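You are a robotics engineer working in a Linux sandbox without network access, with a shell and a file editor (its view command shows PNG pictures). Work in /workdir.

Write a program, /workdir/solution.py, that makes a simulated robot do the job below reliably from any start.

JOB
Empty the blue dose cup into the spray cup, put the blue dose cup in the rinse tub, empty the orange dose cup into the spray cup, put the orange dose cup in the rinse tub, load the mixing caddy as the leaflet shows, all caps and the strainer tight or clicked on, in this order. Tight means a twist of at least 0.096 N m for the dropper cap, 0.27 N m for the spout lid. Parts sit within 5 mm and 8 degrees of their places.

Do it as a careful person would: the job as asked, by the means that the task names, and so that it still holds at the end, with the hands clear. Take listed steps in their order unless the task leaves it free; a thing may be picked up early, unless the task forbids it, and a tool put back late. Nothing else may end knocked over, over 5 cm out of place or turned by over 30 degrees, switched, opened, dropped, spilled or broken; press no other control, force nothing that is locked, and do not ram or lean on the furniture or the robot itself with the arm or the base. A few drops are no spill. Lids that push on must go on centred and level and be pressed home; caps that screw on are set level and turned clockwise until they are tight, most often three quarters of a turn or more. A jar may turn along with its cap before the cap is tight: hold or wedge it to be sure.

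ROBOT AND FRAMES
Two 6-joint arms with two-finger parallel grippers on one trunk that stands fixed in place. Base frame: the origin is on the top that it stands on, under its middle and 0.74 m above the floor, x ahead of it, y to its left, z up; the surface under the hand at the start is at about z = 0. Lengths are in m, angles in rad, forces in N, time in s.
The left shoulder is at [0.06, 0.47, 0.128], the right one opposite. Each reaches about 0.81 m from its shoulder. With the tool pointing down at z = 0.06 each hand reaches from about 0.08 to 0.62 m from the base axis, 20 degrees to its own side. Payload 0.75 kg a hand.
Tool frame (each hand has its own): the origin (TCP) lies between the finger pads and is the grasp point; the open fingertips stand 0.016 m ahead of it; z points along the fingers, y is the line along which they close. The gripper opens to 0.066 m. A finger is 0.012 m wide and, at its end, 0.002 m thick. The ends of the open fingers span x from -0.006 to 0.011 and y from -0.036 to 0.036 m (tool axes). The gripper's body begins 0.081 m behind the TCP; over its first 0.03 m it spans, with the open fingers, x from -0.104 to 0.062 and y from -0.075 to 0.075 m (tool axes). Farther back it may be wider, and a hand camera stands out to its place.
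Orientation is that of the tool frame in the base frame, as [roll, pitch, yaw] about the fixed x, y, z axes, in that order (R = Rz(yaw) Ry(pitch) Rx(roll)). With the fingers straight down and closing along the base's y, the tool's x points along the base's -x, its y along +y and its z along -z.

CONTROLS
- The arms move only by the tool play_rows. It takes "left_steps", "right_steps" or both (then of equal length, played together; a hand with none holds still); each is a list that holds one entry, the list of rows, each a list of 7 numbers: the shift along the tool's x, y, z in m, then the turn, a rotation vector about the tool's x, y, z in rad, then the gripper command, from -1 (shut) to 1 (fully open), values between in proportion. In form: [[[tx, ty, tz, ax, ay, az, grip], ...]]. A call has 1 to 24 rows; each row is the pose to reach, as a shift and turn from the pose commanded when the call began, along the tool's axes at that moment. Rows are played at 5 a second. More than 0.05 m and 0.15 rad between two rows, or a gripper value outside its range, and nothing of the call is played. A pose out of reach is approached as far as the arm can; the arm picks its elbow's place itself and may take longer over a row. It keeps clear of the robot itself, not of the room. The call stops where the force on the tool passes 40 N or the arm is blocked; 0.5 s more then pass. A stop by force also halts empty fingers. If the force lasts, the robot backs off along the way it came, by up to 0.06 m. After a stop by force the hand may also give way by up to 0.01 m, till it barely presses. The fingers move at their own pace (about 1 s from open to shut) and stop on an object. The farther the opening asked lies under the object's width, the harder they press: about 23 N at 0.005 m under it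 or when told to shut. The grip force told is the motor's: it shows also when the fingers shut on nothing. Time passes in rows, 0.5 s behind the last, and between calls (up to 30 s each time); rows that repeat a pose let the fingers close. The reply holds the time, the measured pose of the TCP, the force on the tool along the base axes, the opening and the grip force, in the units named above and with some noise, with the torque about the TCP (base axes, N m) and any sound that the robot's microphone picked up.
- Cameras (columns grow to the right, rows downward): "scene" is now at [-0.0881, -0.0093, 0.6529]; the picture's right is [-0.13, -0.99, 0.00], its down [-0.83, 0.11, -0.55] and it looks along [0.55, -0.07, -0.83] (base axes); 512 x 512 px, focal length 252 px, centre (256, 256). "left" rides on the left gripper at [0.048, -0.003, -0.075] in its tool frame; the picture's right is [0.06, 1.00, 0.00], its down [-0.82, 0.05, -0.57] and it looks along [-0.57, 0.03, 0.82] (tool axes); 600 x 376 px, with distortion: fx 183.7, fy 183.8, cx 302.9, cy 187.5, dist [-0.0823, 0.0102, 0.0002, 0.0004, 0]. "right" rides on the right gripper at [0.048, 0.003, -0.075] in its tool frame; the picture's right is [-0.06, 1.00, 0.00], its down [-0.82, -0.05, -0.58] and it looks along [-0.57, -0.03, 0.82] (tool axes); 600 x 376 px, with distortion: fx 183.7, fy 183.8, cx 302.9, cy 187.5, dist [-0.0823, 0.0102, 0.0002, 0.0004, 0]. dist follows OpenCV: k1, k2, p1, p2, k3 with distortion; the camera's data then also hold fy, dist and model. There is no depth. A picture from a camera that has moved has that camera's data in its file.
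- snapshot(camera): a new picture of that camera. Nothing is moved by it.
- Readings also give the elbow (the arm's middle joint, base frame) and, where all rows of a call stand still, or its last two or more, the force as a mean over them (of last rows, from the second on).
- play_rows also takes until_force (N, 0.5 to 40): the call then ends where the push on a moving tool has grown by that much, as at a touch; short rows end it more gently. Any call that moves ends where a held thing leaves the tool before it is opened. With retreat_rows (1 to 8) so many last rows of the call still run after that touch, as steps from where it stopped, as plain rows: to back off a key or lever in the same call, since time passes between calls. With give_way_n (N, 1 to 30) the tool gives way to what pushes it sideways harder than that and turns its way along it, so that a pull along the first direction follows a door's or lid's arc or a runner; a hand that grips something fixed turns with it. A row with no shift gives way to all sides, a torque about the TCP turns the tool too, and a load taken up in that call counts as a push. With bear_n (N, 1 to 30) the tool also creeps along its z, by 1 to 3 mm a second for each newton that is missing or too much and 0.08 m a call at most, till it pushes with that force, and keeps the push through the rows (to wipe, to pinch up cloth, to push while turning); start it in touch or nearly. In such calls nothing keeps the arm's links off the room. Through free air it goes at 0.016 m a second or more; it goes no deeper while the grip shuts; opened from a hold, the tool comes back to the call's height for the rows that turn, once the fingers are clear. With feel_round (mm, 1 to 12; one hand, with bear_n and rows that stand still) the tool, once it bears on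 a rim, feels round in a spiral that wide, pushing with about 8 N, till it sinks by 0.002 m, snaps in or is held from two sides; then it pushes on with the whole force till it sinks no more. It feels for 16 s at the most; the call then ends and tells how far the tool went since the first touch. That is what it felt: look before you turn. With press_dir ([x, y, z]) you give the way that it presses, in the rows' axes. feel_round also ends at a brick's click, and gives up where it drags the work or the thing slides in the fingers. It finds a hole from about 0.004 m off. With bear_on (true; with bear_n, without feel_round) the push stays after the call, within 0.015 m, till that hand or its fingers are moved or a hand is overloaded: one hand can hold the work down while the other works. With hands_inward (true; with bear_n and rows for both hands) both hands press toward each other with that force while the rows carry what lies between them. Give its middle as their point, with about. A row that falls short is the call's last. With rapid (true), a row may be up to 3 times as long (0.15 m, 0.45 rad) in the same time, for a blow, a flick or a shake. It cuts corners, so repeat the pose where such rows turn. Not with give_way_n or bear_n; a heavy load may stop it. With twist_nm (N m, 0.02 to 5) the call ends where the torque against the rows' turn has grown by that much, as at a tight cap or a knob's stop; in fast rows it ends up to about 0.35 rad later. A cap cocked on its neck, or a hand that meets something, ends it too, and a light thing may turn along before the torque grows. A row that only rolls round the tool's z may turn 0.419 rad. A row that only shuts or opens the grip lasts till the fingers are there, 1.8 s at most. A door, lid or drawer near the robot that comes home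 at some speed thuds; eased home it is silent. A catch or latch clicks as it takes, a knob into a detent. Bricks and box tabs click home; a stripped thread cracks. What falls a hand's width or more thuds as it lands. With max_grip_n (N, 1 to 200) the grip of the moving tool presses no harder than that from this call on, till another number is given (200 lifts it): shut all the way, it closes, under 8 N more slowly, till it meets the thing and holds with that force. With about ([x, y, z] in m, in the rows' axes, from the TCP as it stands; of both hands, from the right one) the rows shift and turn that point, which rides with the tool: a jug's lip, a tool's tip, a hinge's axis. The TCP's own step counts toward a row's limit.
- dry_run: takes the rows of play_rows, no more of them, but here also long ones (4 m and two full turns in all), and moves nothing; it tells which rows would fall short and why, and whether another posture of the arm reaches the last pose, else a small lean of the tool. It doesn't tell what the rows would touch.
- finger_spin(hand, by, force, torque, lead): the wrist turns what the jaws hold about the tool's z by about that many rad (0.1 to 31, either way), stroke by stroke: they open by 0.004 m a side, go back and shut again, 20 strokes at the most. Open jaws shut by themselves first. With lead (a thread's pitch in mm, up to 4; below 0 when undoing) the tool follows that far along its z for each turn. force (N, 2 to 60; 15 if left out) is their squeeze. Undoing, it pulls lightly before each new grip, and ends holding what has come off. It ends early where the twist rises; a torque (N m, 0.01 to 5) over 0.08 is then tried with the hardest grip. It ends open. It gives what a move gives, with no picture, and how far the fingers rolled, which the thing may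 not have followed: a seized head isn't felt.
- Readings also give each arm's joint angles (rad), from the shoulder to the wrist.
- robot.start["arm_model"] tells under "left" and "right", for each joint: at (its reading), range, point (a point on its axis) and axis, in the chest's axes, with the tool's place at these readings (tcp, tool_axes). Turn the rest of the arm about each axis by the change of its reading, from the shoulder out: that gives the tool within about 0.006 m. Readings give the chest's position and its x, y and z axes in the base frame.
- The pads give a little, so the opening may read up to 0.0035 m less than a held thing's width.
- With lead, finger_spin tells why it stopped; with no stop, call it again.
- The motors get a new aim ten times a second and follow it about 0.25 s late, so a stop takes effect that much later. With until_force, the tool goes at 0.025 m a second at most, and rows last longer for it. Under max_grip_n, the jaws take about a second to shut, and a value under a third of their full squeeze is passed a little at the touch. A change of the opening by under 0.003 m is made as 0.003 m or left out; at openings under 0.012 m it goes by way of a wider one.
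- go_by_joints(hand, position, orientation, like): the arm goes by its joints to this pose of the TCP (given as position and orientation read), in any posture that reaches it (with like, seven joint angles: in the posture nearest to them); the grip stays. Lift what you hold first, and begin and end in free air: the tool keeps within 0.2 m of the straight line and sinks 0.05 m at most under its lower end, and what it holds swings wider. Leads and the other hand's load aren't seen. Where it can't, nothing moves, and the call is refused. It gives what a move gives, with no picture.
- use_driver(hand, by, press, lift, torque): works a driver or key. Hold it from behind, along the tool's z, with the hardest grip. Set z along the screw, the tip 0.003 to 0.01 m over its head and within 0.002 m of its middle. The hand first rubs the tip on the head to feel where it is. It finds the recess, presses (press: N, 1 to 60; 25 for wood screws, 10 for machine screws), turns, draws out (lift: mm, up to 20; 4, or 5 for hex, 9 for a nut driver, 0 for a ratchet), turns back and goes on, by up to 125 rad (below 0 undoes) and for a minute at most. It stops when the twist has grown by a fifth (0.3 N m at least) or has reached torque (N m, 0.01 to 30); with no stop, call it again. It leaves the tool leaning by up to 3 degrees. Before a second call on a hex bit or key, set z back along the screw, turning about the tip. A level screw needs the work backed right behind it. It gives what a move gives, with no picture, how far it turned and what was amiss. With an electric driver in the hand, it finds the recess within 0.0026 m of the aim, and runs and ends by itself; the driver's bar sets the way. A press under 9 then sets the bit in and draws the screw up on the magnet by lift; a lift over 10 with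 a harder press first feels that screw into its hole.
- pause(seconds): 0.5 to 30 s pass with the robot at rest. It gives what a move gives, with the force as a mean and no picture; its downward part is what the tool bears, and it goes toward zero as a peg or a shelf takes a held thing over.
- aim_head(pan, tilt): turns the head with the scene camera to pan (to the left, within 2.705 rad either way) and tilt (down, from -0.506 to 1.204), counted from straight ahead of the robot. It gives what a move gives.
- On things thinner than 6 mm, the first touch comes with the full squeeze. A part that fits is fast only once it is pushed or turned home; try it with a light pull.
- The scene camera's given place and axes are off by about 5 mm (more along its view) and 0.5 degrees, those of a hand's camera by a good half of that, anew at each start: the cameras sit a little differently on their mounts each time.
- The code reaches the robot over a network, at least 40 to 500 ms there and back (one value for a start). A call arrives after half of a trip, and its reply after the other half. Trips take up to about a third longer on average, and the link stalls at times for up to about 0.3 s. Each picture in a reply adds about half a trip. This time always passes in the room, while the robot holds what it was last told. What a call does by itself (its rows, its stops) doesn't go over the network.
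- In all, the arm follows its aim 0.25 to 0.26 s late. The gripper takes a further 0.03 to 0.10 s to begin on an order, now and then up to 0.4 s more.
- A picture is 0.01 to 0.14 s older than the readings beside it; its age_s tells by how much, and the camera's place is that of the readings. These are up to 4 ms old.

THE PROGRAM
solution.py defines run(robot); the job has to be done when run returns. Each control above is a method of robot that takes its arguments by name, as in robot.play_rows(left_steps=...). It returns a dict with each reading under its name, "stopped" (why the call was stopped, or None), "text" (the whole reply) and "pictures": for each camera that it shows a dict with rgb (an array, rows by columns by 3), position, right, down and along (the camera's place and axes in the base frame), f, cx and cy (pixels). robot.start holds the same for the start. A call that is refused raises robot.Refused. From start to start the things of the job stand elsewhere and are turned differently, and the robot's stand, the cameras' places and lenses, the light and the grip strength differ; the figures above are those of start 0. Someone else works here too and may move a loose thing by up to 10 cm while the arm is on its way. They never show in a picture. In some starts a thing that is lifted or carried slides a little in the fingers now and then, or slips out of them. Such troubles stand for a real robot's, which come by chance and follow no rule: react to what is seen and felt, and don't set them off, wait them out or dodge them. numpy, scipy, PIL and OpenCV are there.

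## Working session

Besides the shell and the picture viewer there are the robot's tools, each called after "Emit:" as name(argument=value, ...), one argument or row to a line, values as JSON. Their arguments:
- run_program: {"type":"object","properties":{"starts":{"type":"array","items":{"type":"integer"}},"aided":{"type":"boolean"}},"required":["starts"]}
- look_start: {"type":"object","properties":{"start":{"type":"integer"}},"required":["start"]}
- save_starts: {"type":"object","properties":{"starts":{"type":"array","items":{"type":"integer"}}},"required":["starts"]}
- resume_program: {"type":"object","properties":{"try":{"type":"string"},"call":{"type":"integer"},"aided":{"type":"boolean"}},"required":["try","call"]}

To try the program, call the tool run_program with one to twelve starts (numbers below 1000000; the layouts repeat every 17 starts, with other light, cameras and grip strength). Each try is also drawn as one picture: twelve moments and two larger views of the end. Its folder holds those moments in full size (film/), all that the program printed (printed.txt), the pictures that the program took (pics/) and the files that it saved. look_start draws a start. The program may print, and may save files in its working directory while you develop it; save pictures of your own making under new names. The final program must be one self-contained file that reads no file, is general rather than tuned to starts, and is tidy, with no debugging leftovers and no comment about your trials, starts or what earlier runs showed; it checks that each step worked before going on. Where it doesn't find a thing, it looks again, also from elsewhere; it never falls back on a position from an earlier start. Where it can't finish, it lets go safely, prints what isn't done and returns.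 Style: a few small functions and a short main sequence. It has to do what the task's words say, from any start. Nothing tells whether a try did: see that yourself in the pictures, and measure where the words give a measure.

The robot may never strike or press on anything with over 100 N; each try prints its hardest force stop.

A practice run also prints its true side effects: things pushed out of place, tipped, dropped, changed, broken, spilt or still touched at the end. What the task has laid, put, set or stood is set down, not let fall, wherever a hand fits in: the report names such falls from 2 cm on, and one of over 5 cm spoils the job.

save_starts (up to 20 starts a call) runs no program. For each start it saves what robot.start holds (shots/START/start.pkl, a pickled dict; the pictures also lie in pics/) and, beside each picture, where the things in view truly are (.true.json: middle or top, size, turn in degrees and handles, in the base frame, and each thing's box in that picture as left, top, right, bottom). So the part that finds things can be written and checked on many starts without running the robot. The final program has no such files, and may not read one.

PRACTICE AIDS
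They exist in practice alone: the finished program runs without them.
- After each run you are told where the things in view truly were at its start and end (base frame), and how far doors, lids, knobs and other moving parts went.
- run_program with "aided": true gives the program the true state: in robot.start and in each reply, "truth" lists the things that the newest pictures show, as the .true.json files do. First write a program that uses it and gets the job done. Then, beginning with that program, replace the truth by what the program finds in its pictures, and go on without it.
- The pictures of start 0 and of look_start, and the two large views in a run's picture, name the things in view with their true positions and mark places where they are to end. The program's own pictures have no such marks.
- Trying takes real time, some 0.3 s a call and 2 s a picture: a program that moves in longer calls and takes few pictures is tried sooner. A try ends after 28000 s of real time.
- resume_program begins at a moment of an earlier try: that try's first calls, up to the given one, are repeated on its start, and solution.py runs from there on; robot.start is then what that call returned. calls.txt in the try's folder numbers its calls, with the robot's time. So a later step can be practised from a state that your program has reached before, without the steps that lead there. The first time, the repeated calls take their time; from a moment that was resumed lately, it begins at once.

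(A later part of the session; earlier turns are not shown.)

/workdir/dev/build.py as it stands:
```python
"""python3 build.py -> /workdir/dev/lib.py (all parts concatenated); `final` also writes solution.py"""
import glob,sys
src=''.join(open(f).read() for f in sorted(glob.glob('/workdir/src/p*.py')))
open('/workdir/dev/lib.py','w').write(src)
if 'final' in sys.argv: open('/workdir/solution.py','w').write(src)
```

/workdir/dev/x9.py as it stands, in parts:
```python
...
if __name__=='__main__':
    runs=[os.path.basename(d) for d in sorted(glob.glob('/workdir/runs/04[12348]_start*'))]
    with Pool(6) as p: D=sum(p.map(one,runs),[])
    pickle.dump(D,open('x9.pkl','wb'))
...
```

```bash
cd /workdir; cat src/p7_handling.py
```

```text
# ---------------------------------------------------------------- choosing grips and places

PAD_MIDDLE, GRIP_SPREAD = 2.5 * MM, np.array([1.5 * MM, 0.5 * MM, 1.5 * MM, 1.5 * DEG, 3 * DEG, 1.5 * DEG])
FINGERTIPS, AJAR = shift(-3.5 * MM, 0, -0.016), 0.03
MIDDLE_OF_REACH = np.array([0.26, 0, 0])
AZIMUTHS = turn(Z, np.arange(0, 360, 10) * DEG)


@dataclass(eq=False)
class Grip:
    """The tool's pose on a round thing, the width between the fingers there, and how wide they open and how hard they press."""
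    pose: np.ndarray
    width: float
    opening: float
    force: float
    cost: float


def grips(name, height, depth, leans, force=200, cost=0.0, slack=14):
    """Grips across a thing at a height in mm, which lies at a depth ahead of the TCP; the first lean on its axis is the best."""
    shape = SHAPES[name]
    width = 2 * np.interp(height * MM, shape.z, shape.r)
    return [Grip(shift(z=height * MM) @ turn(Y, np.pi + lean * DEG) @ shift(-PAD_MIDDLE * min(abs(lean) / 30, 1), 0, -depth * MM),
                 width, min(width + slack * MM, OPENING), force, cost + abs(lean - leans[0]) / 40) for lean in leans]


def end_grips(name, depth, slack=12):
    """Grips on both ends of a thing that lies."""
    length = SHAPES[name].height
    return [Grip(shift(z=length / 2) @ turn(X, side * np.pi / 2) @ shift(-PAD_MIDDLE, 0, -depth * MM),
                 length, length + slack * MM, force=200, cost=2) for side in (1, -1)]


def cap_grips(name, height):
    return (grips(name, height - 8, 8, (0, 12, -12)) + grips(name, height - 6.5, 10, (30, -30, 45, -45, 60, -60), cost=1)
            + grips(name, height / 2, 10, (135, -135), cost=1) + end_grips(name, 8))


def bottle_grips(name, waist):
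    return (grips(name, SHAPES[name].height / MM - 8, 8, (0, 15, -15, 30, -30))
            + grips(name, waist, 2, (50, -50, 65, -65, 40, -40), cost=1.5)
            + grips(name, 0.71 * waist, 8, (70, -70, 90, -90, 115, -115, 50, -50), cost=2, slack=10)
            + grips(name, 0.5 * waist, 8, (70, -70, 90, -90, 115, -115), cost=2, slack=10))


GRIPS = {
    **{state + name: bottle_grips(state + name, waist) for name, waist in zip(BOTTLES, (92, 72, 58)) for state in ("", "capped ")},
    **{name: cap_grips(name, 19) for name in DROPPER_CAPS},
    **{name: grips(name, 29, 6, (40, 30, -40, -30, -55, 15, 0), force=7) for name in DOSE_CUPS},
    "spray cup": grips("spray cup", 68, 4, (0, 15, -15, 30, -30, 45, -45), force=14),
    "capped spray cup": grips("capped spray cup", 99, 10, (0, 12, -12, 25, -25, 40, -40)),
    "spout lid": grips("spout lid", 28, 11, (0, 12, -12, 25, -25)),
    "strainer": (grips("strainer", 18.5, 12, (45, -45, 55, -55, 35, -35, 0, 80, -80, 100, -100, 135, -135), slack=11)
                 + end_grips("strainer", 13, slack=9)),
    "dust cap": cap_grips("dust cap", 28),
}


@dataclass
class Seat:
    """Where a thing belongs: a pose on another thing, or on the table, and how far it goes in after the first touch."""
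    base: Thing
    offset: np.ndarray
    depth: float = 0.0

    @property
    def pose(self):
        return self.base.pose @ self.offset if self.base else self.offset

    def moved(self, step):
        return Seat(self.base, self.offset @ step, self.depth)

    def miss(self, thing):
        """Where a thing's foot is, seen from the seat."""
        return (inverse(self.pose) @ thing.pose)[:3, 3]

    def holds(self, thing):
        miss, lean = self.miss(thing), tilt_of(inverse(self.pose) @ thing.pose)
        most_miss, most_lean = (4 * MM, 6 * DEG) if self.depth else (15 * MM, 15 * DEG)
        return norm(miss[:2]) < most_miss and -9 * MM < miss[Z] < 3.5 * MM and lean < most_lean and not thing.holder


@contextmanager
def imagined(thing, seat):
    """Has a thing on a seat for the time being."""
    kept = thing.anchor, thing.holder, thing.base
    thing.anchor, thing.holder, thing.base = seat.offset @ inverse(thing.local_pose) @ thing.anchor, None, seat.base
    yield
    thing.anchor, thing.holder, thing.base = kept


def posture_cost(q):
    """Low where the joints are far from their limits and the wrist is not wound up; high at the limits, endless beyond."""
    spare = limit_room(q)
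    cost = 0.25 * q[..., 3] ** 2 + 0.06 * q[..., 5] ** 2 + 2 * np.maximum(0.45 - spare, 0) + 6 * (spare < 0)
    return np.where(spare > -0.03, cost, np.inf)


def tightness_cost(gaps):
    return np.where(gaps > 0.5 * MM, 0.4 / np.maximum(gaps / MM, 0.5) ** 0.5, np.inf)


def holding_costs(world, arm, thing, seat, hold, opening):
    """For each azimuth of a hold, how awkward it is to have a thing on a seat, to back off from it and to lift it."""
    tools = seat.pose @ AZIMUTHS @ hold
    q = arm.joints_to(np.array([tools, tools @ shift(z=-0.05), shift(z=0.02 + seat.depth) @ tools]))
    costs = posture_cost(q[0]) + np.where(limit_room(q[1:]).min(0) > -0.05, 0, np.inf)
    lever = norm(seat.pose[:2, 2] * (hold[2, 3] - 0.44 * thing.shape.height)) * (thing.name.endswith(BOTTLES) and lies(seat.pose))
    costs += np.where((tilt_of(tools) > 100 * DEG) & (lever < 0.022), 8 * tools[:, 2, 1] ** 2 + 120 * lever, np.inf)
    fine = np.isfinite(costs)
    if fine.any():
        gaps = room(world, arm, q[:, fine], opening, without=[thing]) - [[0], [4 * MM], [2 * MM]]
        costs[fine] += tightness_cost(gaps.min(0)) + 2 * arm.is_near_body(q[1, fine], opening)
    return costs + world.whims() + world.whims(len(costs)) / 2


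def gripped_at(thing, arm, grip):
    """The tool's pose on a thing in a grip: as it is if the arm holds it so, else as it should be."""
    return inverse(thing.local_pose) if thing.holder is arm and grip is arm.grip else grip.pose


def grip_costs(world, thing, seat):
    """How awkward it is to hold a thing on a seat, for each arm, grip and azimuth."""
    return np.array([[holding_costs(world, arm, thing, seat, gripped_at(thing, arm, grip), grip.opening) + grip.cost / 2
                      for grip in GRIPS[thing.name]] for arm in world.arms])


@dataclass
class Hold:
    """An arm with a grip at one azimuth of a thing, or at several in the order of a clockwise turn."""
    arm: Arm
    grip: Grip
    poses: np.ndarray
    slant: float = 0.0


def standoff(distance, slant):
    """The tool drawn back from a thing, straight or at a slant along the gap between the fingers."""
    return shift(distance * np.sin(slant), 0, -distance * np.cos(slant))


def taking_costs(world, thing):
    """How awkward it is, for each arm and grip, to take a thing from where it is; if it is held, only that grip is to be had."""
    if thing.holder:
        return np.where([[arm is thing.holder and grip is arm.grip for grip in GRIPS[thing.name]] for arm in world.arms], 0, np.inf)
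    return grip_costs(world, thing, Seat(None, thing.pose)).min(-1)


def choose_hold(world, thing, later_costs):
    """The best hold on a thing where it is, given what each arm and grip will cost later on; None if there is none."""
    costs = grip_costs(world, thing, Seat(None, thing.pose)) + later_costs[..., None]
    for arm, number, azimuth in zip(*np.unravel_index(cheapest(costs.ravel())[:40], costs.shape)):
        grip = GRIPS[thing.name][number]
        if world.arms[arm].is_allowed(thing.pose @ AZIMUTHS[azimuth] @ grip.pose, grip.opening, 6 * MM):
            return Hold(world.arms[arm], grip, AZIMUTHS[azimuth] @ grip.pose)
    return None


def free_seats(world, thing, near):
    """Resting poses on the bare table and the boards, with room around them, those near a place first."""
    spots = grid(np.arange(0.13, 0.45, 0.02), np.arange(-0.34, 0.35, 0.02), [0])
    floors = world.floor_under(spots[:, None] + (thing.shape.radius + 0.012) * circle(12))
    spots = spots[(np.ptp(floors, axis=1) == 0) & (floors[:, 0] < 0.01)]
    gaps = clearance(spots[:, None] + UP * 0.025 + thing.shape.radius * circle(12), world.obstacles(thing)).min(1)
    spots = spots[np.argsort(norm(spots[:, :2] - near) - 6 * gaps)[:np.sum(gaps > 0.015)]]
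    for _ in range(6):
        if len(spots):
            yield Seat(None, world.resting(thing, spots[:1], False)[0])
            spots = spots[norm(spots - spots[0]) > 0.06]


def stopover_seats(world, thing):
    """Free seats near the middle; a thing that does not stand may also be laid down, with any heading."""
    seats = list(free_seats(world, thing, (0.27, np.clip(thing.middle[Y], -0.1, 0.1))))
    spots = np.array([[*seat.pose[:2, 3], heading] for seat in seats for heading in np.arange(0, 360, 90) * DEG])
    poses = world.resting(thing, spots.reshape(-1, 3), True)
    skins = carry(poses, thing.shape.skin)
    free = (np.ptp(world.floor_under(skins), axis=1) == 0) & (clearance(skins, world.obstacles(thing)).min(1) > 0.012)
    lying = [Seat(None, pose) for pose in poses[free][:12]]
    return seats * (thing.name != "strainer") + lying * bool(lies(thing.pose) or thing.name == "strainer")


def stopover(world, thing, final_costs):
    """A seat to which a thing can be brought and from which it can be gripped so as to go on, with each grip's cost there."""
    seats, first_costs = stopover_seats(world, thing), taking_costs(world, thing)
    costs = [grip_costs(world, thing, seat).min(-1) for seat in seats]
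    totals = [(first_costs + cost).min() + min((cost + final_costs).min(), 50) + tilt_of(seat.pose)
              for seat, cost in zip(seats, costs)]
    if not np.isfinite(min(totals, default=np.inf)):
        raise Trouble(f"neither hand can take the {thing.name} anywhere")
    return seats[np.argmin(totals)], costs[np.argmin(totals)]


def turned_seat(world, arm, thing, seat):
    """The seat, spun about its axis so that the arm gets the held thing there best."""
    hold = inverse(thing.local_pose)
    costs = holding_costs(world, arm, thing, seat, hold, arm.grip.opening)
    if not np.isfinite(costs.min()):
        raise Trouble(f"the {arm.name} arm cannot bring the {thing.name} to its place")
    return seat.moved(AZIMUTHS[np.argmin(costs + 0.15 * effort(arm.q, arm.joints_to(seat.pose @ AZIMUTHS @ hold)))])


# ---------------------------------------------------------------- picking and placing

def confirm(cell, arm, thing, *around):
    """Looks from where the hand is and makes sure that a thing, and others if in view, are still there; tells how far it has moved."""
    before, shares = thing.middle, cell.look(arm, thing, *around)
    moved = norm(thing.middle - before)
    for seen in (thing, *around):
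        share = max(shares.get(part, part not in thing.stack()) for part in seen.stack())
        if share < FOUND_SHARE or moved > 0.015 and not thing.holder:
            seen.doubted = True
            raise Trouble(f"the {seen.name} is not where it was")
    return moved


def approach(cell, thing, hold):
    """Brings the open fingers round a thing, looking on the way."""
    arm = hold.arm
    arm.opening = hold.grip.opening
    travel(cell.world, arm, arm.joints_to(thing.pose @ hold.poses @ standoff(0.05, hold.slant)))
    confirm(cell, arm, thing)
    arm.settle(thing.pose @ hold.poses @ standoff(0.026, hold.slant), 1.5 * MM)
    confirm(cell, arm, thing)
    arm.settle(thing.pose @ hold.poses, 0.8 * MM)


def squeeze(arm, thing, grip):
    arm.set_fingers(0, grip.force)
    if not -6 * MM < arm.width - grip.width < 3 * MM:
        raise Trouble(f"the fingers did not get the {thing.name}")


def pick(cell, thing, hold):
    """Grips a thing, which centres it between the fingers, and lifts it; if it slides far, it is put back."""
    arm, grip = hold.arm, hold.grip
    approach(cell, thing, hold)
    base, height = thing.base, thing.middle[Z]
    error = gap(arm.tool, thing.pose @ hold.poses) * (1, 0, 1, 0, 1, 0)
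    squeeze(arm, thing, grip)
    thing.put(arm.tool @ nudge(error) @ inverse(hold.poses), GRIP_SPREAD, arm)
    arm.grip = grip
    arm.glide(shift(z=0.02) @ arm.tool)
    if confirm(cell, arm, thing) > 0.011:
        arm.glide(shift(z=height - thing.middle[Z]) @ arm.tool, 0.004, free=False)
        let_go(cell, thing, base)
        raise Trouble(f"the {thing.name} slides in the fingers")


def tool_for(thing, seat, height):
    """The tool's pose at which the held thing is at a height over its seat."""
    return shift(z=height) @ seat.pose @ inverse(thing.local_pose)


def lower(thing, seat):
    """Lowers a held thing step by step; false if it meets something before it is on its seat."""
    arm = thing.holder
    arm.settle(tool_for(thing, seat, seat.depth + 2.5 * MM), 0.6 * MM if seat.depth else 1.5 * MM, thing.local_pose[:3, 3])
    for height in [*np.arange(seat.depth - 5 * MM, MM, -9 * MM), -2 * MM]:
        for further in 0, 1.5 * MM, 3 * MM:
            arm.glide(tool_for(thing, seat, height - further), 0.004, free=False)
            if (thing.pose - seat.pose)[Z, 3] < max(height, 0) + 3 * MM:
                break
        else:
            return False
    return True


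def set_down(cell, thing, seat):
    """Carries a held thing over a seat, lines it up, with the other hand's camera if it has to fit, and lowers it."""
    world, arm, helper, postures = cell.world, thing.holder, thing.holder.partner, []
    thing.goal = seat = turned_seat(world, arm, thing, seat)
    around = [seat.base] if seat.base else []
    travel(world, arm, arm.joints_to(tool_for(thing, seat, seat.depth + 0.02)))
    for attempt in range(7):
        confirm(cell, arm, thing, *around)
        if seat.depth:
            arm.settle(tool_for(thing, seat, seat.depth + 6 * MM), MM, thing.local_pose[:3, 3])
            if attempt < 2:
                with suppress(Trouble):
                    cell.aim(helper, seat.pose[:3, 3] + UP * seat.depth, 0.07 + thing.shape.reach, postures)
                    postures.append(helper.q)
            if cell.look(helper if postures else arm).get(thing, 1) < MISSED_SHARE:
                raise Trouble(f"the {thing.name} is not where the hand should have it")
        arrived = lower(thing, seat.moved(shift(*(attempt > 1) * MM * circle(5)[attempt % 5])))
        for base in around:
            base.jostle()
        if arrived:
            return
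        arm.glide(tool_for(thing, seat, seat.depth + 6 * MM))
    raise Trouble(f"the {thing.name} does not go onto its place")


def back_off(arm, opening, slant=0):
    """Takes the strain out of the arm, opens the fingers and draws them away."""
    arm.follow([arm.q], free=False)
    arm.set_fingers(opening)
    arm.glide(arm.tool @ standoff(0.04, slant), 0.01)


def let_go(cell, thing, base=None):
    arm = thing.holder
    thing.put(thing.pose, spread(1.2 * MM, 2 * MM, 2 * DEG, 2 * DEG), base=base)
    if thing.rides:
        thing.put(base.pose @ shift(z=thing.local_pose[Z, 3]), spread(0.4 * MM, 2 * MM, DEG, 0), base=base)
        base.jostle()
    back_off(arm, arm.grip.opening)
    confirm(cell, arm, thing)
    cell.rest()


def hover(cell, arm, thing, hold):
    """Brings the fingertips to just above a place on a thing, and shuts them after a look between them."""
    arm.opening = AJAR
    travel(cell.world, arm, arm.joints_to(shift(z=0.025) @ thing.pose @ hold))
    confirm(cell, arm, thing)
    arm.set_fingers(0)
    arm.settle(shift(z=3 * MM) @ thing.pose @ hold, MM)


def lift_off(cell, arm):
    arm.glide(shift(z=0.03) @ arm.tool, 0.01)
    arm.opening = OPENING
    cell.rest()


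def rolling_tools(thing, side):
    """Paths on which the edge of the fingertips rolls a lying thing to one side, for some postures of the hand."""
    shape = thing.shape
    belly = along(carry(thing.pose, UP[None] * shape.z[shape.r > 0.95 * shape.radius].mean())[0], UP, side)
    for first, lean, roll in grid([-25, -10, 5], [25, 15, 35], [0, 180]) * DEG:
        angles = np.linspace(first, 30 * DEG, 6)
        edges = belly @ shift(shape.radius * (angles - first + np.sin(angles)), 0, shape.radius * np.cos(angles))
        yield edges @ turn(Y, np.pi + lean) @ shift(6.5 * MM) @ turn(Z, roll) @ FINGERTIPS


def roll_away(cell, thing):
    """Rolls a thing that lies where no hand can take it a little toward the side with more room."""
    world, side = cell.world, unit(np.cross(thing.pose[:3, 2], UP))
    skin, walls, inward = carry(thing.pose, thing.shape.skin), world.obstacles(thing), MIDDLE_OF_REACH - thing.middle
    side = max((side, -side), key=lambda way: clearance(skin + 0.015 * way, walls).mean() + way @ inward / 100)
    plans = list(product(rolling_tools(thing, side) if lies(thing.pose) else [], world.arms))
    paths = [(arm, arm.joints_to(tools)) for tools, arm in plans]
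    costs = [posture_cost(q).max() + tightness_cost(room(world, arm, q, AJAR, without=[thing]).min()) for arm, q in paths]
    for tools, arm in (plans[number] for number in cheapest(costs + np.arange(len(plans)) / 10 + world.whims(len(plans)))):
        if arm.is_allowed(tools[0], AJAR, 3 * MM):
            holds = inverse(thing.pose) @ tools
            hover(cell, arm, thing, holds[0])
            arm.go(arm.joints_to(shift(z=-1.5 * MM) @ thing.pose @ holds), 0.003, push=-3 * UP)
            thing.put(shift(*thing.shape.radius * side) @ thing.pose, world.resting_spread(thing, 5 * MM))
            lift_off(cell, arm)
            return find(cell, thing)
    raise Trouble(f"neither hand can get at the {thing.name}")


def first_hold(world, thing, later_costs):
    """The best hold for what is to come, or else one that gets a thing to a stopover; None if there is neither."""
    with suppress(Trouble):
        return choose_hold(world, thing, later_costs) or choose_hold(world, thing, stopover(world, thing, later_costs)[1])
    return None


def take_for(cell, thing, later_costs):
    """Gets a thing into a hand, with a grip that suits what is to come; sets it down and grips anew if need be."""
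    world = cell.world
    for _ in range(7):
        costs = later_costs()
        if not thing.holder:
            hold = first_hold(world, thing, costs)
            if not hold:
                roll_away(cell, thing)
                continue
            pick(cell, thing, hold)
        if np.isfinite(taking_costs(world, thing) + costs).any():
            return
        set_down(cell, thing, stopover(world, thing, costs)[0])
        let_go(cell, thing)
    raise Trouble(f"no grip on the {thing.name} suits")


def put(cell, thing, seat):
    """Brings a thing to a seat, unless it is there already."""
    if not seat.holds(thing):
        take_for(cell, thing, lambda: grip_costs(cell.world, thing, seat).min(-1))
        set_down(cell, thing, seat)
        let_go(cell, thing, seat.base)
    if not seat.holds(thing):
        raise Trouble(f"the {thing.name} does not sit right")


def keep(cell, thing, seat):
    """Looks whether a thing is still on its seat, and puts it back if not."""
    find(cell, thing)
    cell.rest()
    put(cell, thing, seat)


def make_room(cell, thing, cost):
    """Moves a thing to a free seat if what is to be done with it costs much, and much less there."""
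    world, cost_here = cell.world, cost()
    if cost_here < 6:
        return
    best, taking = (cost_here - 2, None), taking_costs(world, thing)
    for seat in free_seats(world, thing, MIDDLE_OF_REACH[:2]):
        with imagined(thing, seat):
            total = cost() + (taking + grip_costs(world, thing, seat).min(-1)).min() / 4
        if total < best[0]:
            best = total, seat
    if best[1]:
        put(cell, thing, best[1])


# ---------------------------------------------------------------- pouring

POUR_TILTS = np.arange(0, 126, 12.5) * DEG


def pouring_tools(dose, cup, hold, heading, side):
    """The tool's poses as a dose cup tips, toward a heading and over a side of its rim, into the cup's mouth."""
    mouth = carry(cup.pose, UP[None] * cup.shape.height)[0] + UP * cup.shape.radius * np.sin(tilt_of(cup.pose)) / 2
    heights = 14 * MM + 36 * MM * np.maximum(np.cos(POUR_TILTS), 0) ** 2
    lips = (shift(*mouth) @ turn(Z, heading))[..., None, :, :] @ shift(-6 * MM, 0, heights) @ turn(Y, POUR_TILTS)
    return lips @ (shift(-dose.shape.radius, 0, -dose.shape.height) @ turn(Z, side) @ hold)[..., None, :, :]


def plan_pour(world, arm, dose, cup, hold, width):
    """The cost, heading and side of the best pour with a hold; the liquid runs out between the fingers."""
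    closing = np.arctan2(hold[1, 1], hold[0, 1])
    heading, side = grid(np.arange(0, 360, 15) * DEG, np.array([60, 90, 120, -60, -90, -120]) * DEG - closing).T
    q = arm.joints_to(pouring_tools(dose, cup, hold, heading, side))
    costs = posture_cost(q).max(-1) + np.where(np.abs(np.diff(q, axis=1)).max((1, 2)) < 0.6, 0, np.inf) + np.cos(side + closing) ** 2
    plans = [(np.inf, None, None)]
    for best in cheapest(costs)[:20]:
        spare = room(world, arm, q[best], width, (dose, inverse(hold))).min()
        if spare > 2 * MM:
            plans.append((costs[best] + 6 * (spare < 4.5 * MM), heading[best], side[best]))
        if spare > 4.5 * MM:
            break
    return min(plans, key=lambda plan: plan[0])


def pouring_costs(world, dose, cup):
    return np.array([[plan_pour(world, arm, dose, cup, gripped_at(dose, arm, grip), grip.width)[0] for grip in GRIPS[dose.name]]
                     for arm in world.arms])


def pour(cell, dose, cup):
    """Tips a held dose cup over the cup, looking while it is still too upright to run, and lets it drain."""
    world, arm = cell.world, dose.holder
    cost, *way = plan_pour(world, arm, dose, cup, inverse(dose.local_pose), arm.width)
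    if not np.isfinite(cost):
        raise Trouble(f"the {dose.name} cannot be tipped over the {cup.name}")

    def path():
        return arm.joints_to(pouring_tools(dose, cup, inverse(dose.local_pose), *way))

    travel(world, arm, arm.joints_to(shift(z=0.012) @ arm.tool_at(path()[0])))
    confirm(cell, arm, dose, cup)
    arm.go(path()[:4], 0.015)
    confirm(cell, arm, dose, cup)
    arm.settle(arm.tool_at(path()[3]), 2 * MM)
    arm.go(path()[4:], 0.008)
    cell.robot.pause(seconds=5)
    confirm(cell, arm, dose)
    cup.refill(4 * MM)
    tilt = tilt_of(dose.pose)
    arm.go(path()[::-1], 0.02)
    if tilt < 105 * DEG:
        raise Trouble(f"the {dose.name} did not tip far enough")


def empty(cell, dose, cup, next_seat):
    """Empties a dose cup into the cup, if possible with a grip that also gets it to its next seat."""
    world = cell.world

    def costs():
        return pouring_costs(world, dose, cup) + np.minimum(grip_costs(world, dose, next_seat).min(-1), 10)

    if not dose.holder:
        make_room(cell, cup, lambda: costs().min())
    take_for(cell, dose, costs)
    pour(cell, dose, cup)
```

```bash
cd /workdir; cat src/p8_closing.py src/p9_job.py src/p2b_things.py; cat dev/rp.py dev/stub.py
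```

```text
# ---------------------------------------------------------------- screwing and clicking

STROKE_AZIMUTHS, FEED_PER_AZIMUTH = 11, 0.12 * MM


def side_grips(name, heights):
    return [grip for height in heights for grip in grips(name, height, 8, (60, 50, 70, 80, -60, -70, -80, -90))]


def twist_grips(name, height, depth):
    return grips(name, height, depth, (0, 10, -10, 20, -20), slack=10) + grips(name, height, depth, (30, -30), cost=1.2, slack=10)


SIDE_GRIPS = {"reducer": side_grips("reducer", (55, 80, 105)), "gloss": side_grips("gloss", (45, 62, 80)),
              "paint": side_grips("paint", (38, 48, 60)), "spray cup": side_grips("spray cup", (38, 47, 56))}
TWIST_GRIPS = {**{name: twist_grips(name, 12, 8) for name in DROPPER_CAPS},
               "spout lid": twist_grips("spout lid", 7, 9)}


def longest_run(fine):
    """The longest row of fine azimuths, clockwise."""
    runs = np.split(np.arange(2 * len(fine)), np.nonzero(~np.tile(fine, 2))[0])
    return max((run[fine[run % len(fine)]] for run in runs), key=len)[::-1] % len(fine)


def twist_choices(world, arm, jar, cap):
    """For each grip on a cap: joint readings at all azimuths, which of them are possible, and the arm's surface there."""
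    for grip in TWIST_GRIPS[cap.name]:
        q = arm.joints_to(cap.pose @ AZIMUTHS @ grip.pose)
        fine = limit_room(q) > 0
        if fine.sum() > 2:
            fine[fine] = room(world, arm, q[fine], grip.opening, without=[jar, cap]) > 1.5 * MM
            yield grip, fine, np.concatenate([carry(pose, shape.skin) for shape, pose in arm.bodies(q, grip.opening)[:-1]], -2)


def side_holds(world, arm, jar, cap):
    """The least awkward ways to hold a jar by its side, a few for each grip."""
    for grip in SIDE_GRIPS[jar.name]:
        tools = jar.pose @ AZIMUTHS @ grip.pose
        q = arm.joints_to(np.array([tools, tools @ shift(z=-0.04)]))
        fine = np.nonzero((limit_room(q) > 0).all(0))[0]
        if len(fine):
            fine = fine[room(world, arm, q[:, fine], grip.opening, without=[jar, cap]).min(0) > 1.5 * MM]
        for azimuth in fine[np.argsort(posture_cost(q[0, fine]))][:5:2]:
            yield Hold(arm, grip, AZIMUTHS[azimuth] @ grip.pose), q[0, azimuth]


def plan_twist(world, jar, cap):
    """One arm's hold on a jar and the other's on its cap that leave room for long strokes."""
    best = (-np.inf, None, None)
    for twister, holder in (world.arms, world.arms[::-1]):
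        choices = list(twist_choices(world, twister, jar, cap))
        for hold, q in side_holds(world, holder, jar, cap):
            bodies = holder.bodies(q, hold.grip.width)[:-1]
            for grip, fine, skin in choices:
                costs = grip.cost + posture_cost(q) / 2 + world.whims()
                if 2 * np.log(np.clip(len(longest_run(fine)), 1, STROKE_AZIMUTHS)) - costs <= best[0]:
                    continue
                gaps = np.zeros(len(fine))
                gaps[fine] = clearance(skin[fine], bodies).min(-1)
                for margin, bonus in ((25 * MM, 0), (15 * MM, -0.7), (7 * MM, -2)):
                    run = longest_run(gaps > margin)[:STROKE_AZIMUTHS]
                    score = 2 * np.log(len(run)) - costs + bonus if len(run) > 2 else -np.inf
                    if score > best[0]:
                        best = score, hold, Hold(twister, grip, AZIMUTHS[run] @ grip.pose)
    return best


def entry_to(world, cap, twist):
    """The azimuth of a twisting hold, and the slant, at which the hand has most room to come and go."""
    number, slant = grid(np.arange(len(twist.poses)), np.array([0, 20, -20, 35, -35, 50, -50]) * DEG).T
    tools = cap.pose @ twist.poses[number.astype(int)]
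    q = twist.arm.joints_to(tools @ standoff(np.array([[0.02], [0.05]]), slant))
    gaps = np.minimum(room(world, twist.arm, q, twist.grip.opening, without=[cap]), 8 * MM + 0.3 * np.minimum(limit_room(q), 0)).min(0)
    best = np.argmax(gaps - 2 * MM * np.abs(slant) - 0.03 * MM * np.abs(number - number.mean()))
    return int(number[best]), slant[best]


def swing(cap, twist, goal):
    """Turns the open hand round the cap to one of its azimuths."""
    q = twist.arm.joints_to(cap.pose @ twist.poses)
    now = effort(twist.arm.q, q).argmin()
    twist.arm.go(q[np.linspace(now, goal, abs(goal - now) + 1).round().astype(int)], 0.03)


def stroke(cell, cap, twist, count, upright, torque):
    """Grips the cap and turns it through a number of azimuths, easing it toward a pose; true if its torque was reached."""
    arm = twist.arm
    swing(cap, twist, 0)
    confirm(cell, arm, cap)
    arm.settle(cap.pose @ twist.poses[0], 1.2 * MM)
    squeeze(arm, cap, twist.grip)
    way_back = gap(cap.pose, upright) * (1, 1, 0, 1, 1, 0)
    way_back *= min(0.7, 2 * MM / (norm(way_back[:2]) + 1e-9))
    shares = np.linspace(0, 1, count + 1)[1:, None]
    tools = cap.pose @ nudge(shares * way_back) @ shift(z=-FEED_PER_AZIMUTH * np.arange(count)) @ twist.poses[1:count + 1]
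    resisted = not arm.follow(subdivided([arm.q, *arm.joints_to(tools)], 0.032)[:21], free=False, twist_nm=torque)
    if resisted and "torque" not in arm.stopped:
        raise Trouble(f"the {arm.name} arm was stopped: {arm.stopped}")
    arm.follow([arm.q], free=False)
    arm.set_fingers(twist.grip.opening)
    cap.turned += count * 10 * DEG
    cap.jostle()
    confirm(cell, arm, cap)
    return resisted


def screw_on(cell, jar, cap):
    """Holds a jar with one hand and turns the cap on it with the other, until it resists in two strokes running."""
    world, upright = cell.world, along(cap.pose[:3, 3], jar.pose[:3, 2], cap.pose[:3, 0])
    _, hold, twist = plan_twist(world, jar, cap)
    if not hold:
        raise Trouble(f"there is no room for both hands at the {jar.name}")
    approach(cell, jar, hold)
    squeeze(hold.arm, jar, hold.grip)
    jar.jostle()
    entry, twist.slant = entry_to(world, cap, twist)
    approach(cell, cap, Hold(twist.arm, twist.grip, twist.poses[entry], twist.slant))
    resisted, enough = 0, cap.turned + 1200 * DEG
    while resisted < 2 and cap.turned < enough:
        count = min(len(twist.poses) - 1, 3 if resisted else STROKE_AZIMUTHS)
        resisted = (resisted + 1) * stroke(cell, cap, twist, count, upright, THREADS[jar.name].torque)
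    swing(cap, twist, entry)
    for hand in twist, hold:
        back_off(hand.arm, hand.grip.opening, hand.slant)
        world.unsettle(jar)
        cell.look(hand.arm, jar, cap)
        cell.rest(hand.arm)
    overlap = jar.shape.height - Seat(jar, np.eye(4)).miss(cap)[Z]
    if resisted < 2 or (cap.turned < 270 * DEG and overlap < THREADS[jar.name].tight - 2.5 * MM):
        raise Trouble(f"the {cap.name} does not get tight")


def close(cell, jar, cap):
    """Sets a cap on its jar, where both hands can get at it, and screws it tight; the two are then one thing."""
    world, overlap = cell.world, THREADS[jar.name].loose
    seat = Seat(jar, shift(z=jar.shape.height - overlap), overlap)

    def cost():
        with imagined(cap, seat):
            return 5.5 - plan_twist(world, jar, cap)[0]

    if cap.base is not jar:
        cap.turned = 0
        if not cap.holder:
            make_room(cell, jar, cost)
    if not cap.turned:
        put(cell, cap, seat)
    screw_on(cell, jar, cap)
    jar.name = "capped " + jar.name
    world.unsettle(jar)
    del world.things[cap.name]


def press(cell, part, snapped):
    """Pushes on a part's top with the shut fingertips, harder and harder until it has snapped home."""
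    world = cell.world
    holds = [shift(z=part.shape.height) @ turn(Y, np.pi + lean * DEG) @ FINGERTIPS for lean in (0, 12, -12, 24, -24)]
    costs = np.array([[holding_costs(world, arm, part, Seat(None, part.pose), hold, AJAR) + number / 2
                       for number, hold in enumerate(holds)] for arm in world.arms])
    if not np.isfinite(costs.min()):
        raise Trouble(f"neither hand can press on the {part.name}")
    side, number, azimuth = np.unravel_index(costs.argmin(), costs.shape)
    arm, hold = world.arms[side], AZIMUTHS[azimuth] @ holds[number]
    hover(cell, arm, part, hold)
    for force in 8, 14, 19, 24, 28:
        home = snapped()
        arm.go([arm.joints_to(shift(z=-2 * MM) @ part.pose @ hold)], 0.004, push=-force * UP)
        if home:
            break
    part.jostle()
    lift_off(cell, arm)


def click_on(cell, part, seat):
    """Sets a part in its place and presses it home; pictures cannot show that, so a snap must have been heard."""
    listener = cell.arms[0]
    before = listener.snaps
    put(cell, part, seat)
    press(cell, part, lambda: listener.snaps > before)
    if not listener.snaps:
        raise Trouble(f"the {part.name} does not click on")
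    listener.snaps = 0


# ---------------------------------------------------------------- the job

TRIES = 6


def height_over_floor(world, thing):
    skin = carry(thing.pose, thing.shape.skin)
    return (skin[:, Z] - world.floor_under(skin)).min()


def park(cell, thing):
    """Puts a held thing down by touch, on a free seat if it can get there."""
    world, arm = cell.world, thing.holder
    with suppress(Trouble):
        seat = turned_seat(world, arm, thing, stopover(world, thing, 0)[0])
        travel(world, arm, arm.joints_to(tool_for(thing, seat, 0.025)))
    height = height_over_floor(world, thing) + 5 * MM
    with suppress(Trouble):
        lower(thing, Seat(None, shift(z=-height) @ thing.pose, height))
    with suppress(Trouble):
        let_go(cell, thing)
    thing.doubted = True
    with suppress(Trouble):
        find(cell, thing)


def recover(cell, keep_load):
    """Frees the hands from what they touch and takes them out of the way, with a load that they still have or after parking it."""
    world = cell.world
    for arm in sorted(cell.arms, key=lambda arm: -arm.tool[2, 3]):
        load = world.load_of(arm)
        if load and arm.width < 0.6 * arm.grip.width:
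            load.put(shift(z=-height_over_floor(world, load)) @ load.pose, spread(4 * MM, 2 * MM, 3 * DEG, 0))
            load.doubted, load = True, None
        with suppress(Trouble):
            if load and keep_load:
                load.loosen(SLIDE_SPREAD)
                raised = arm.joints_to(shift(z=0.04) @ arm.tool)
                travel(world, arm, *(raised * (share, 1, 1, 1, 1, 1) for share in (0.4, 0.7, 1)))
                cell.look(arm, load)
            elif not load and room(world, arm, arm.q) < 0.01:
                back_off(arm, max(arm.width + 0.014, arm.opening))
    cell.rest()
    for arm in cell.arms:
        if world.load_of(arm) and not keep_load:
            park(cell, world.load_of(arm))


def review(cell, needed):
    """Looks for the things that a step needs if they are in doubt, and for all others that pictures did not bear out."""
    for thing in list(cell.world.things.values()):
        if thing in needed and not thing.known or thing.doubted and not thing.holder:
            try:
                find(cell, thing)
            except Trouble:
                if thing in needed:
                    raise
    cell.rest()


def attempt(cell, action, *arguments):
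    """Does a step; after a mishap it frees the hands, looks where the things are, and tries again."""
    things = [item.base if isinstance(item, Seat) else item for item in arguments]
    for failures in range(TRIES):
        cell.world.whim = max(failures - 1, 0)
        try:
            if failures:
                recover(cell, keep_load=failures % 3)
            review(cell, things)
            return action(cell, *arguments)
        except (Trouble, cell.robot.Refused) as trouble:
            reason = trouble
            for thing in things:
                thing.doubted = True
    raise Trouble(reason)


def steps_of_job(world):
    """The steps in their order, each as its words, an action and the action's arguments."""
    cup, caddy, tub = world["spray cup"], world["caddy"], world["rinse tub"]
    seats = {name: Seat(caddy, shift(x, y, floor), caddy.shape.height - floor) for name, (x, y, _, floor) in HOLES.items()}
    seats.update({name: Seat(tub, shift(x, 0, FLOOR_HEIGHTS[tub.name])) for name, x in zip(DOSE_CUPS, (0.035, -0.035))})

    def placing(name, action=put):
        return f"{action.__name__} the {name} in the {seats[name].base.name}", action, world[name], seats[name]

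    for name in DOSE_CUPS:
        yield f"empty the {name}", empty, world[name], cup, seats[name]
        yield placing(name)
    for jars in BOTTLES, [cup.name]:
        yield from map(placing, jars)
        for name in jars:
            yield f"screw the {THREADS[name].cap} on the {name}", close, world[name], world[THREADS[name].cap]
            yield placing(name, keep)
    spout = SHAPES["capped spray cup"].height
    yield "click the strainer in", click_on, world["strainer"], Seat(cup, shift(z=spout - 8.5 * MM), 8.5 * MM)
    yield "click the dust cap on", click_on, world["dust cap"], Seat(cup, shift(z=spout - 9 * MM), 18 * MM)
    yield from (placing(name, keep) for name in seats)


def run(robot):
    cell = Cell(robot)
    steps = list(steps_of_job(cell.world))
    try:
        survey(cell)
        while steps:
            attempt(cell, *steps[0][1:])
            steps.pop(0)
    except (Trouble, robot.Refused) as trouble:
        with suppress(robot.Refused):
            recover(cell, keep_load=False)
        print(f"Giving up, as {trouble}. Not done: " + "; ".join(step[0] for step in steps))
    cell.rest()


def dose_cup(colour):
    return Lathe((0, 0, 0, colour), (14, 0, 0.5, colour), (17.6, 44, 0, colour), (0, 44, 0, colour))


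def bottle(radius, shoulder, neck_foot, neck_radius, collar_top, height, colour, collar, *labels):
    return Lathe((0, 0, 0, colour), (radius, 0, 2.5, colour), *((radius, z, 0, band) for z, band in labels),
                 (radius, shoulder, 3, colour), (neck_radius, neck_foot, 0, collar), (neck_radius, collar_top, 0, colour),
                 (neck_radius, height, 0.3, colour), (0, height, 0, colour))


def plain_cap(radius, height, colour):
    return Lathe((0, 0, 0, colour), (radius, 0, 0.3, colour), (radius, height, 1, colour), (0, height, 0, colour))


@dataclass
class Thread:
    """The cap that belongs on a jar, how far it overlaps the jar when set on and when tight, and the twist to reach."""
    cap: str
    loose: float
    tight: float
    torque: float


HOLES = {"reducer": (0.038, 0.080, 0.0265, 0.008), "gloss": (0.038, -0.005, 0.022, 0.008),
         "paint": (0.038, -0.080, 0.019, 0.008), "spray cup": (-0.038, 0.0, 0.027, 0.008)}
FLATS = {
    "caddy": Block(*levels(160, 250, 0, 32), SLATE, BLACK, tuple(HOLES.values())),
    "cup board": Block(*levels(250, 180, 0, 8), WOOD, WOOD),
    "bottle board": Block(*levels(250, 160, 0, 8), WOOD, WOOD),
    "rinse tub": Tub(160, 90, 22, 4, PURPLE),
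    "leaflet": Block((0, 0, 190, -210, 210), (266, 130, 134, -210, 210), WHITE, WHITE),
}
PARTS = {
    "reducer": bottle(25.6, 122.3, 128.5, 11.6, 137.7, 148, WHITE, ORANGE, (40, GREY), (100, WHITE)),
    "gloss": bottle(21.1, 92.4, 98.5, 10.6, 107.8, 118, SKY, BLUE, (31.5, GREY), (70, SKY)),
    "paint": bottle(18.1, 70.5, 77.5, 9.6, 86.5, 97, WHITE, BLACK),
    "spray cup": ClearCup(26, 82, 44),
    "blue dose cup": dose_cup(BLUE),
    "orange dose cup": dose_cup(ORANGE),
    "spout lid": Lathe((0, 0, 0, GREY), (29.9, 0, 0.5, GREY), (29.9, 13.8, 1, GREY), (20, 13.8, 0, GREY), (16, 20, 0, GREY),
                       (10, 20, 0, GREY), (10, 34, 0.3, GREY), (6.5, 34, 0, BLACK), (0, 34, 0, BLACK)),
    "orange cap": plain_cap(14.65, 19, ORANGE),
    "blue cap": plain_cap(13.65, 19, BLUE),
    "black cap": plain_cap(12.65, 19, BLACK),
    "dust cap": plain_cap(13.7, 28.3, RED),
    "strainer": Lathe((0, 0, 0, YELLOW), (6.1, 0, 0.5, YELLOW), (6.1, 13.3, 0, YELLOW), (8.5, 13.3, 0, YELLOW),
                      (8.5, 22.3, 0.3, YELLOW), (0, 22.3, 0, YELLOW)),
}
BOTTLES, DROPPER_CAPS = ("reducer", "gloss", "paint"), ("orange cap", "blue cap", "black cap")
THREADS = {**{jar: Thread(cap, 10.5 * MM, 14.5 * MM, 0.17) for jar, cap in zip(BOTTLES, DROPPER_CAPS)},
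           "spray cup": Thread("spout lid", 6 * MM, 10.5 * MM, 0.31)}
SHAPES = {**FLATS, **PARTS, **{"capped " + jar: Capped(PARTS[jar], PARTS[thread.cap], PARTS[jar].height - thread.tight)
                               for jar, thread in THREADS.items()}}
DOSE_CUPS = ("blue dose cup", "orange dose cup")
OPEN_CUPS = (*DOSE_CUPS, "spray cup", "capped spray cup")
FINGERS = [(sign, Block((z0, x0, x1, *sorted((sign * y0, sign * y1))), (z1, x2, x3, *sorted((sign * y2, sign * y3))), spacing=spacing))
           for sign in (1, -1) for z0, x0, x1, y0, y1, z1, x2, x3, y2, y3, spacing in
           ((-45, -23, 25, 6, 27, 16, -3, 10.5, 0, 3, (30, 30, 7)), (-78, -24, 24, 6, 28, -45, -23, 25, 6, 27, 25))]
HAND_BLOCKS = [Block((z0, x0, x1, -half, half), (z1, x2, x3, -half, half)) for z0, x0, x1, z1, x2, x3, half in
               ((-97, -28, 28, -77, -28, 28, 75), (-133, -80, -25, -113, -111, -25, 22), (-113, -111, -70, -94, -104, -96, 22),
                (-93, 28, 63, -72, 28, 63, 12), (-130, -37, 20, -97, -37, 20, 20), (-215, -32, 36, -130, -36, 38, 36))]
FOREARM_BLOCK = Block((-30, -28, 28, -36, 36), (325, -28, 28, -36, 36), spacing=35)
UPPER_ARM_BLOCK = Block((0, -25, 25, -45, 45), (320, -25, 80, -45, 45), spacing=30)
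PEDESTAL = Lathe((0, 0, 0, BLACK), (106, 0, 0, BLACK), (106, 9, 0, BLACK), (72, 9, 0, BLACK), (72, 160, 0, BLACK), (0, 160, 0, BLACK))
POLE_FOOT, POLE = plain_cap(52, 30, SLATE), Block((0, -34, 34, -30, 30), (560, -125, -80, -24, 24))
FIXTURES = [(PEDESTAL, shift(*place[:2])) for place in SHOULDERS.values()] + [(POLE_FOOT, shift()), (POLE, shift())]
TABLE_LOW, TABLE_HIGH = np.array([-0.04, -0.70]), np.array([0.72, 0.54])
FLOOR_HEIGHTS = {"caddy": 0.032, "cup board": 0.008, "bottle board": 0.008, "rinse tub": 0.004}
STANDING_OR_LYING = ((False, [0]), (True, np.arange(0, 360, 15) * DEG))
WAYS_TO_REST = {**{name: ((False, np.arange(-24, 25, 4) * DEG),) for name in FLATS},
                "rinse tub": ((False, np.arange(-90, 90, 6) * DEG),), "spout lid": STANDING_OR_LYING[:1]}
# offline replay of a logged run from a checkpoint
from dv import *
import glob,os,copy
class End(BaseException): pass
class Refused(Exception): pass
class Replay:
    Refused=Refused
    def __init__(s,run,n):
        s.d=f'/workdir/runs/{run}'; s.log=pickle.load(open(s.d+'/log.pkl','rb')); s.n=n; s.start=s.log[0][2]
        s.files=sorted((f for f in glob.glob(s.d+'/pics/*.png') if not os.path.basename(f).startswith('000_')),key=lambda f:int(os.path.basename(f).split('_')[0]))
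        s.snaps=[i for i,l in enumerate(s.log) if l[0]=='snapshot']
    def __getattr__(s,name):
        if name.startswith('__'): raise AttributeError(name)
        def f(**k):
            if s.n+1>=len(s.log): raise End('log over')
            if s.log[s.n+1][0]!=name=='go_by_joints': raise Refused()
            if s.log[s.n+1][0]!=name: raise End(f'diverged at {s.n+1}: {name} vs {s.log[s.n+1][0]}')
            s.n+=1; r=dict(s.log[s.n][2])
            if name=='snapshot': r['pictures']={k['camera']:s.picture(s.n)}
            return r
        return f
    def picture(s,n):
        f=s.files[s.snaps.index(n)]; p=json.load(open(f[:-3]+'json')); p['rgb']=cv2.imread(f)[...,::-1].copy(); return p
def resume(run,step):
    cell,n=pickle.load(open(f'/workdir/runs/{run}/ck_{step}.pkl','rb')); R=Replay(run,n); cell.robot=R
    for a in cell.arms: a.robot=R
    for a,b in (cell.arms,cell.arms[::-1]): a.partner=b
    return cell,R
def frozen(cell,*more):
    R=cell.robot; cell.robot=None; st=cell.steps; cell.steps=None; v=cell.view; cell.view=None
    for a in cell.arms: a.robot=None
    s=pickle.dumps((cell,*more)); cell.robot=R; cell.steps=st; cell.view=v
    for a in cell.arms: a.robot=R
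    return s
import sys
sys.path.insert(0,'/workdir/dev')
from full import run
```

```bash
cd /workdir/dev; export OMP_NUM_THREADS=1; python3 build.py; sed -i "s/04\[12348\]_start/04[348]_start/; s/with Pool(6) as p: D=sum(p.map(one,runs),\[\])/D=sum(map(one,runs),[])/" x9.py; time timeout 550 python3 x9.py 2>&1 | tail -40
```

```text
caddy 105 sat pct [0.0091 0.0112 0.0143 0.0509] bright [-0.3207 -0.3083 -0.2638 -0.1876 -0.1582]
  ('048_start100', 'scene') rgb [ 80.   86.  115.5] gain [1. 1. 1.] hue 101 sat 0.097 (max 0.098) bright -0.31 (-0.31..-0.31)
  ('044_start63', 'scene') rgb [ 97. 109. 123.] gain [1. 1. 1.] hue 131 sat 0.052 (max 0.054) bright -0.17 (-0.17..-0.15)
  ('048_start98', 'scene') rgb [ 83.  96. 109.] gain [1.25 1.09 1.02] hue 95 sat 0.018 (max 0.018) bright -0.19 (-0.19..-0.19)
  ('044_start58', 'left') rgb [ 92.   97.5 110. ] gain [1.2  1.14 1.06] hue 91 sat 0.017 (max 0.021) bright -0.16 (-0.22..-0.02)
  ('044_start67', 'left') rgb [ 86.  95. 107.] gain [1.17 1.06 0.99] hue 92 sat 0.017 (max 0.022) bright -0.21 (-0.29..-0.06)
  ('044_start67', 'scene') rgb [ 94.  102.5 116. ] gain [1.23 1.12 1.05] hue 92 sat 0.017 (max 0.017) bright -0.10 (-0.11..-0.09)
  ('044_start54', 'scene') rgb [69. 75. 80.] gain [1.43 1.31 1.3 ] hue 83 sat 0.017 (max 0.017) bright -0.25 (-0.25..-0.25)
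  ('048_start106', 'scene') rgb [89.  92.5 95. ] gain [1.03 1.   1.02] hue 95 sat 0.015 (max 0.015) bright -0.31 (-0.31..-0.31)
  ('048_start102', 'left') rgb [93.5 89.5 85. ] gain [1.   1.05 1.15] hue 97 sat 0.014 (max 0.016) bright -0.30 (-0.36..-0.07)
  ('044_start63', 'right') rgb [117. 132. 147.] gain [0.89 0.8  0.75] hue 128 sat 0.014 (max 0.018) bright -0.20 (-0.39..0.04)
spout lid 40 sat pct [0.0091 0.013  0.0178 0.0412] bright [-0.2634 -0.2449 -0.1054 -0.0242  0.0416]
  ('048_start105', 'left') rgb [111.5 128.  144. ] gain [1. 1. 1.] hue 133 sat 0.056 (max 0.057) bright -0.03 (-0.05..0.02)
  ('043_start49', 'right') rgb [121.75 135.   143.  ] gain [0.83 0.79 0.77] hue 143 sat 0.019 (max 0.020) bright -0.20 (-0.22..-0.18)
  ('043_start49', 'left') rgb [120.75 129.75 136.  ] gain [0.87 0.85 0.84] hue 153 sat 0.019 (max 0.022) bright -0.17 (-0.17..-0.17)
  ('048_start104', 'left') rgb [129.5  135.   136.25] gain [0.76 0.77 0.79] hue 145 sat 0.018 (max 0.019) bright -0.22 (-0.25..-0.20)
  ('044_start67', 'left') rgb [ 98. 108. 122.] gain [1.13 1.05 0.98] hue 101 sat 0.018 (max 0.024) bright -0.09 (-0.17..0.16)
  ('044_start67', 'right') rgb [ 90.   97.5 108. ] gain [1.07 1.03 0.97] hue 139 sat 0.018 (max 0.018) bright -0.24 (-0.24..-0.24)
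  ('043_start50', 'left') rgb [125.5  130.25 138.5 ] gain [0.87 0.87 0.84] hue 146 sat 0.016 (max 0.017) bright -0.15 (-0.20..-0.07)
  ('048_start100', 'right') rgb [91.5 93.  95.5] gain [1.03 1.05 1.07] hue 135 sat 0.016 (max 0.017) bright -0.27 (-0.30..-0.27)
  ('048_start100', 'left') rgb [82.25 87.5  90.25] gain [1.27 1.22 1.24] hue 116 sat 0.015 (max 0.016) bright -0.18 (-0.21..-0.15)
  ('048_start98', 'left') rgb [102.75 111.75 123.25] gain [1.12 1.05 1.  ] hue 130 sat 0.015 (max 0.018) bright -0.08 (-0.19..-0.05)
real	0m44.243s
user	0m42.181s
sys	0m1.850s
```

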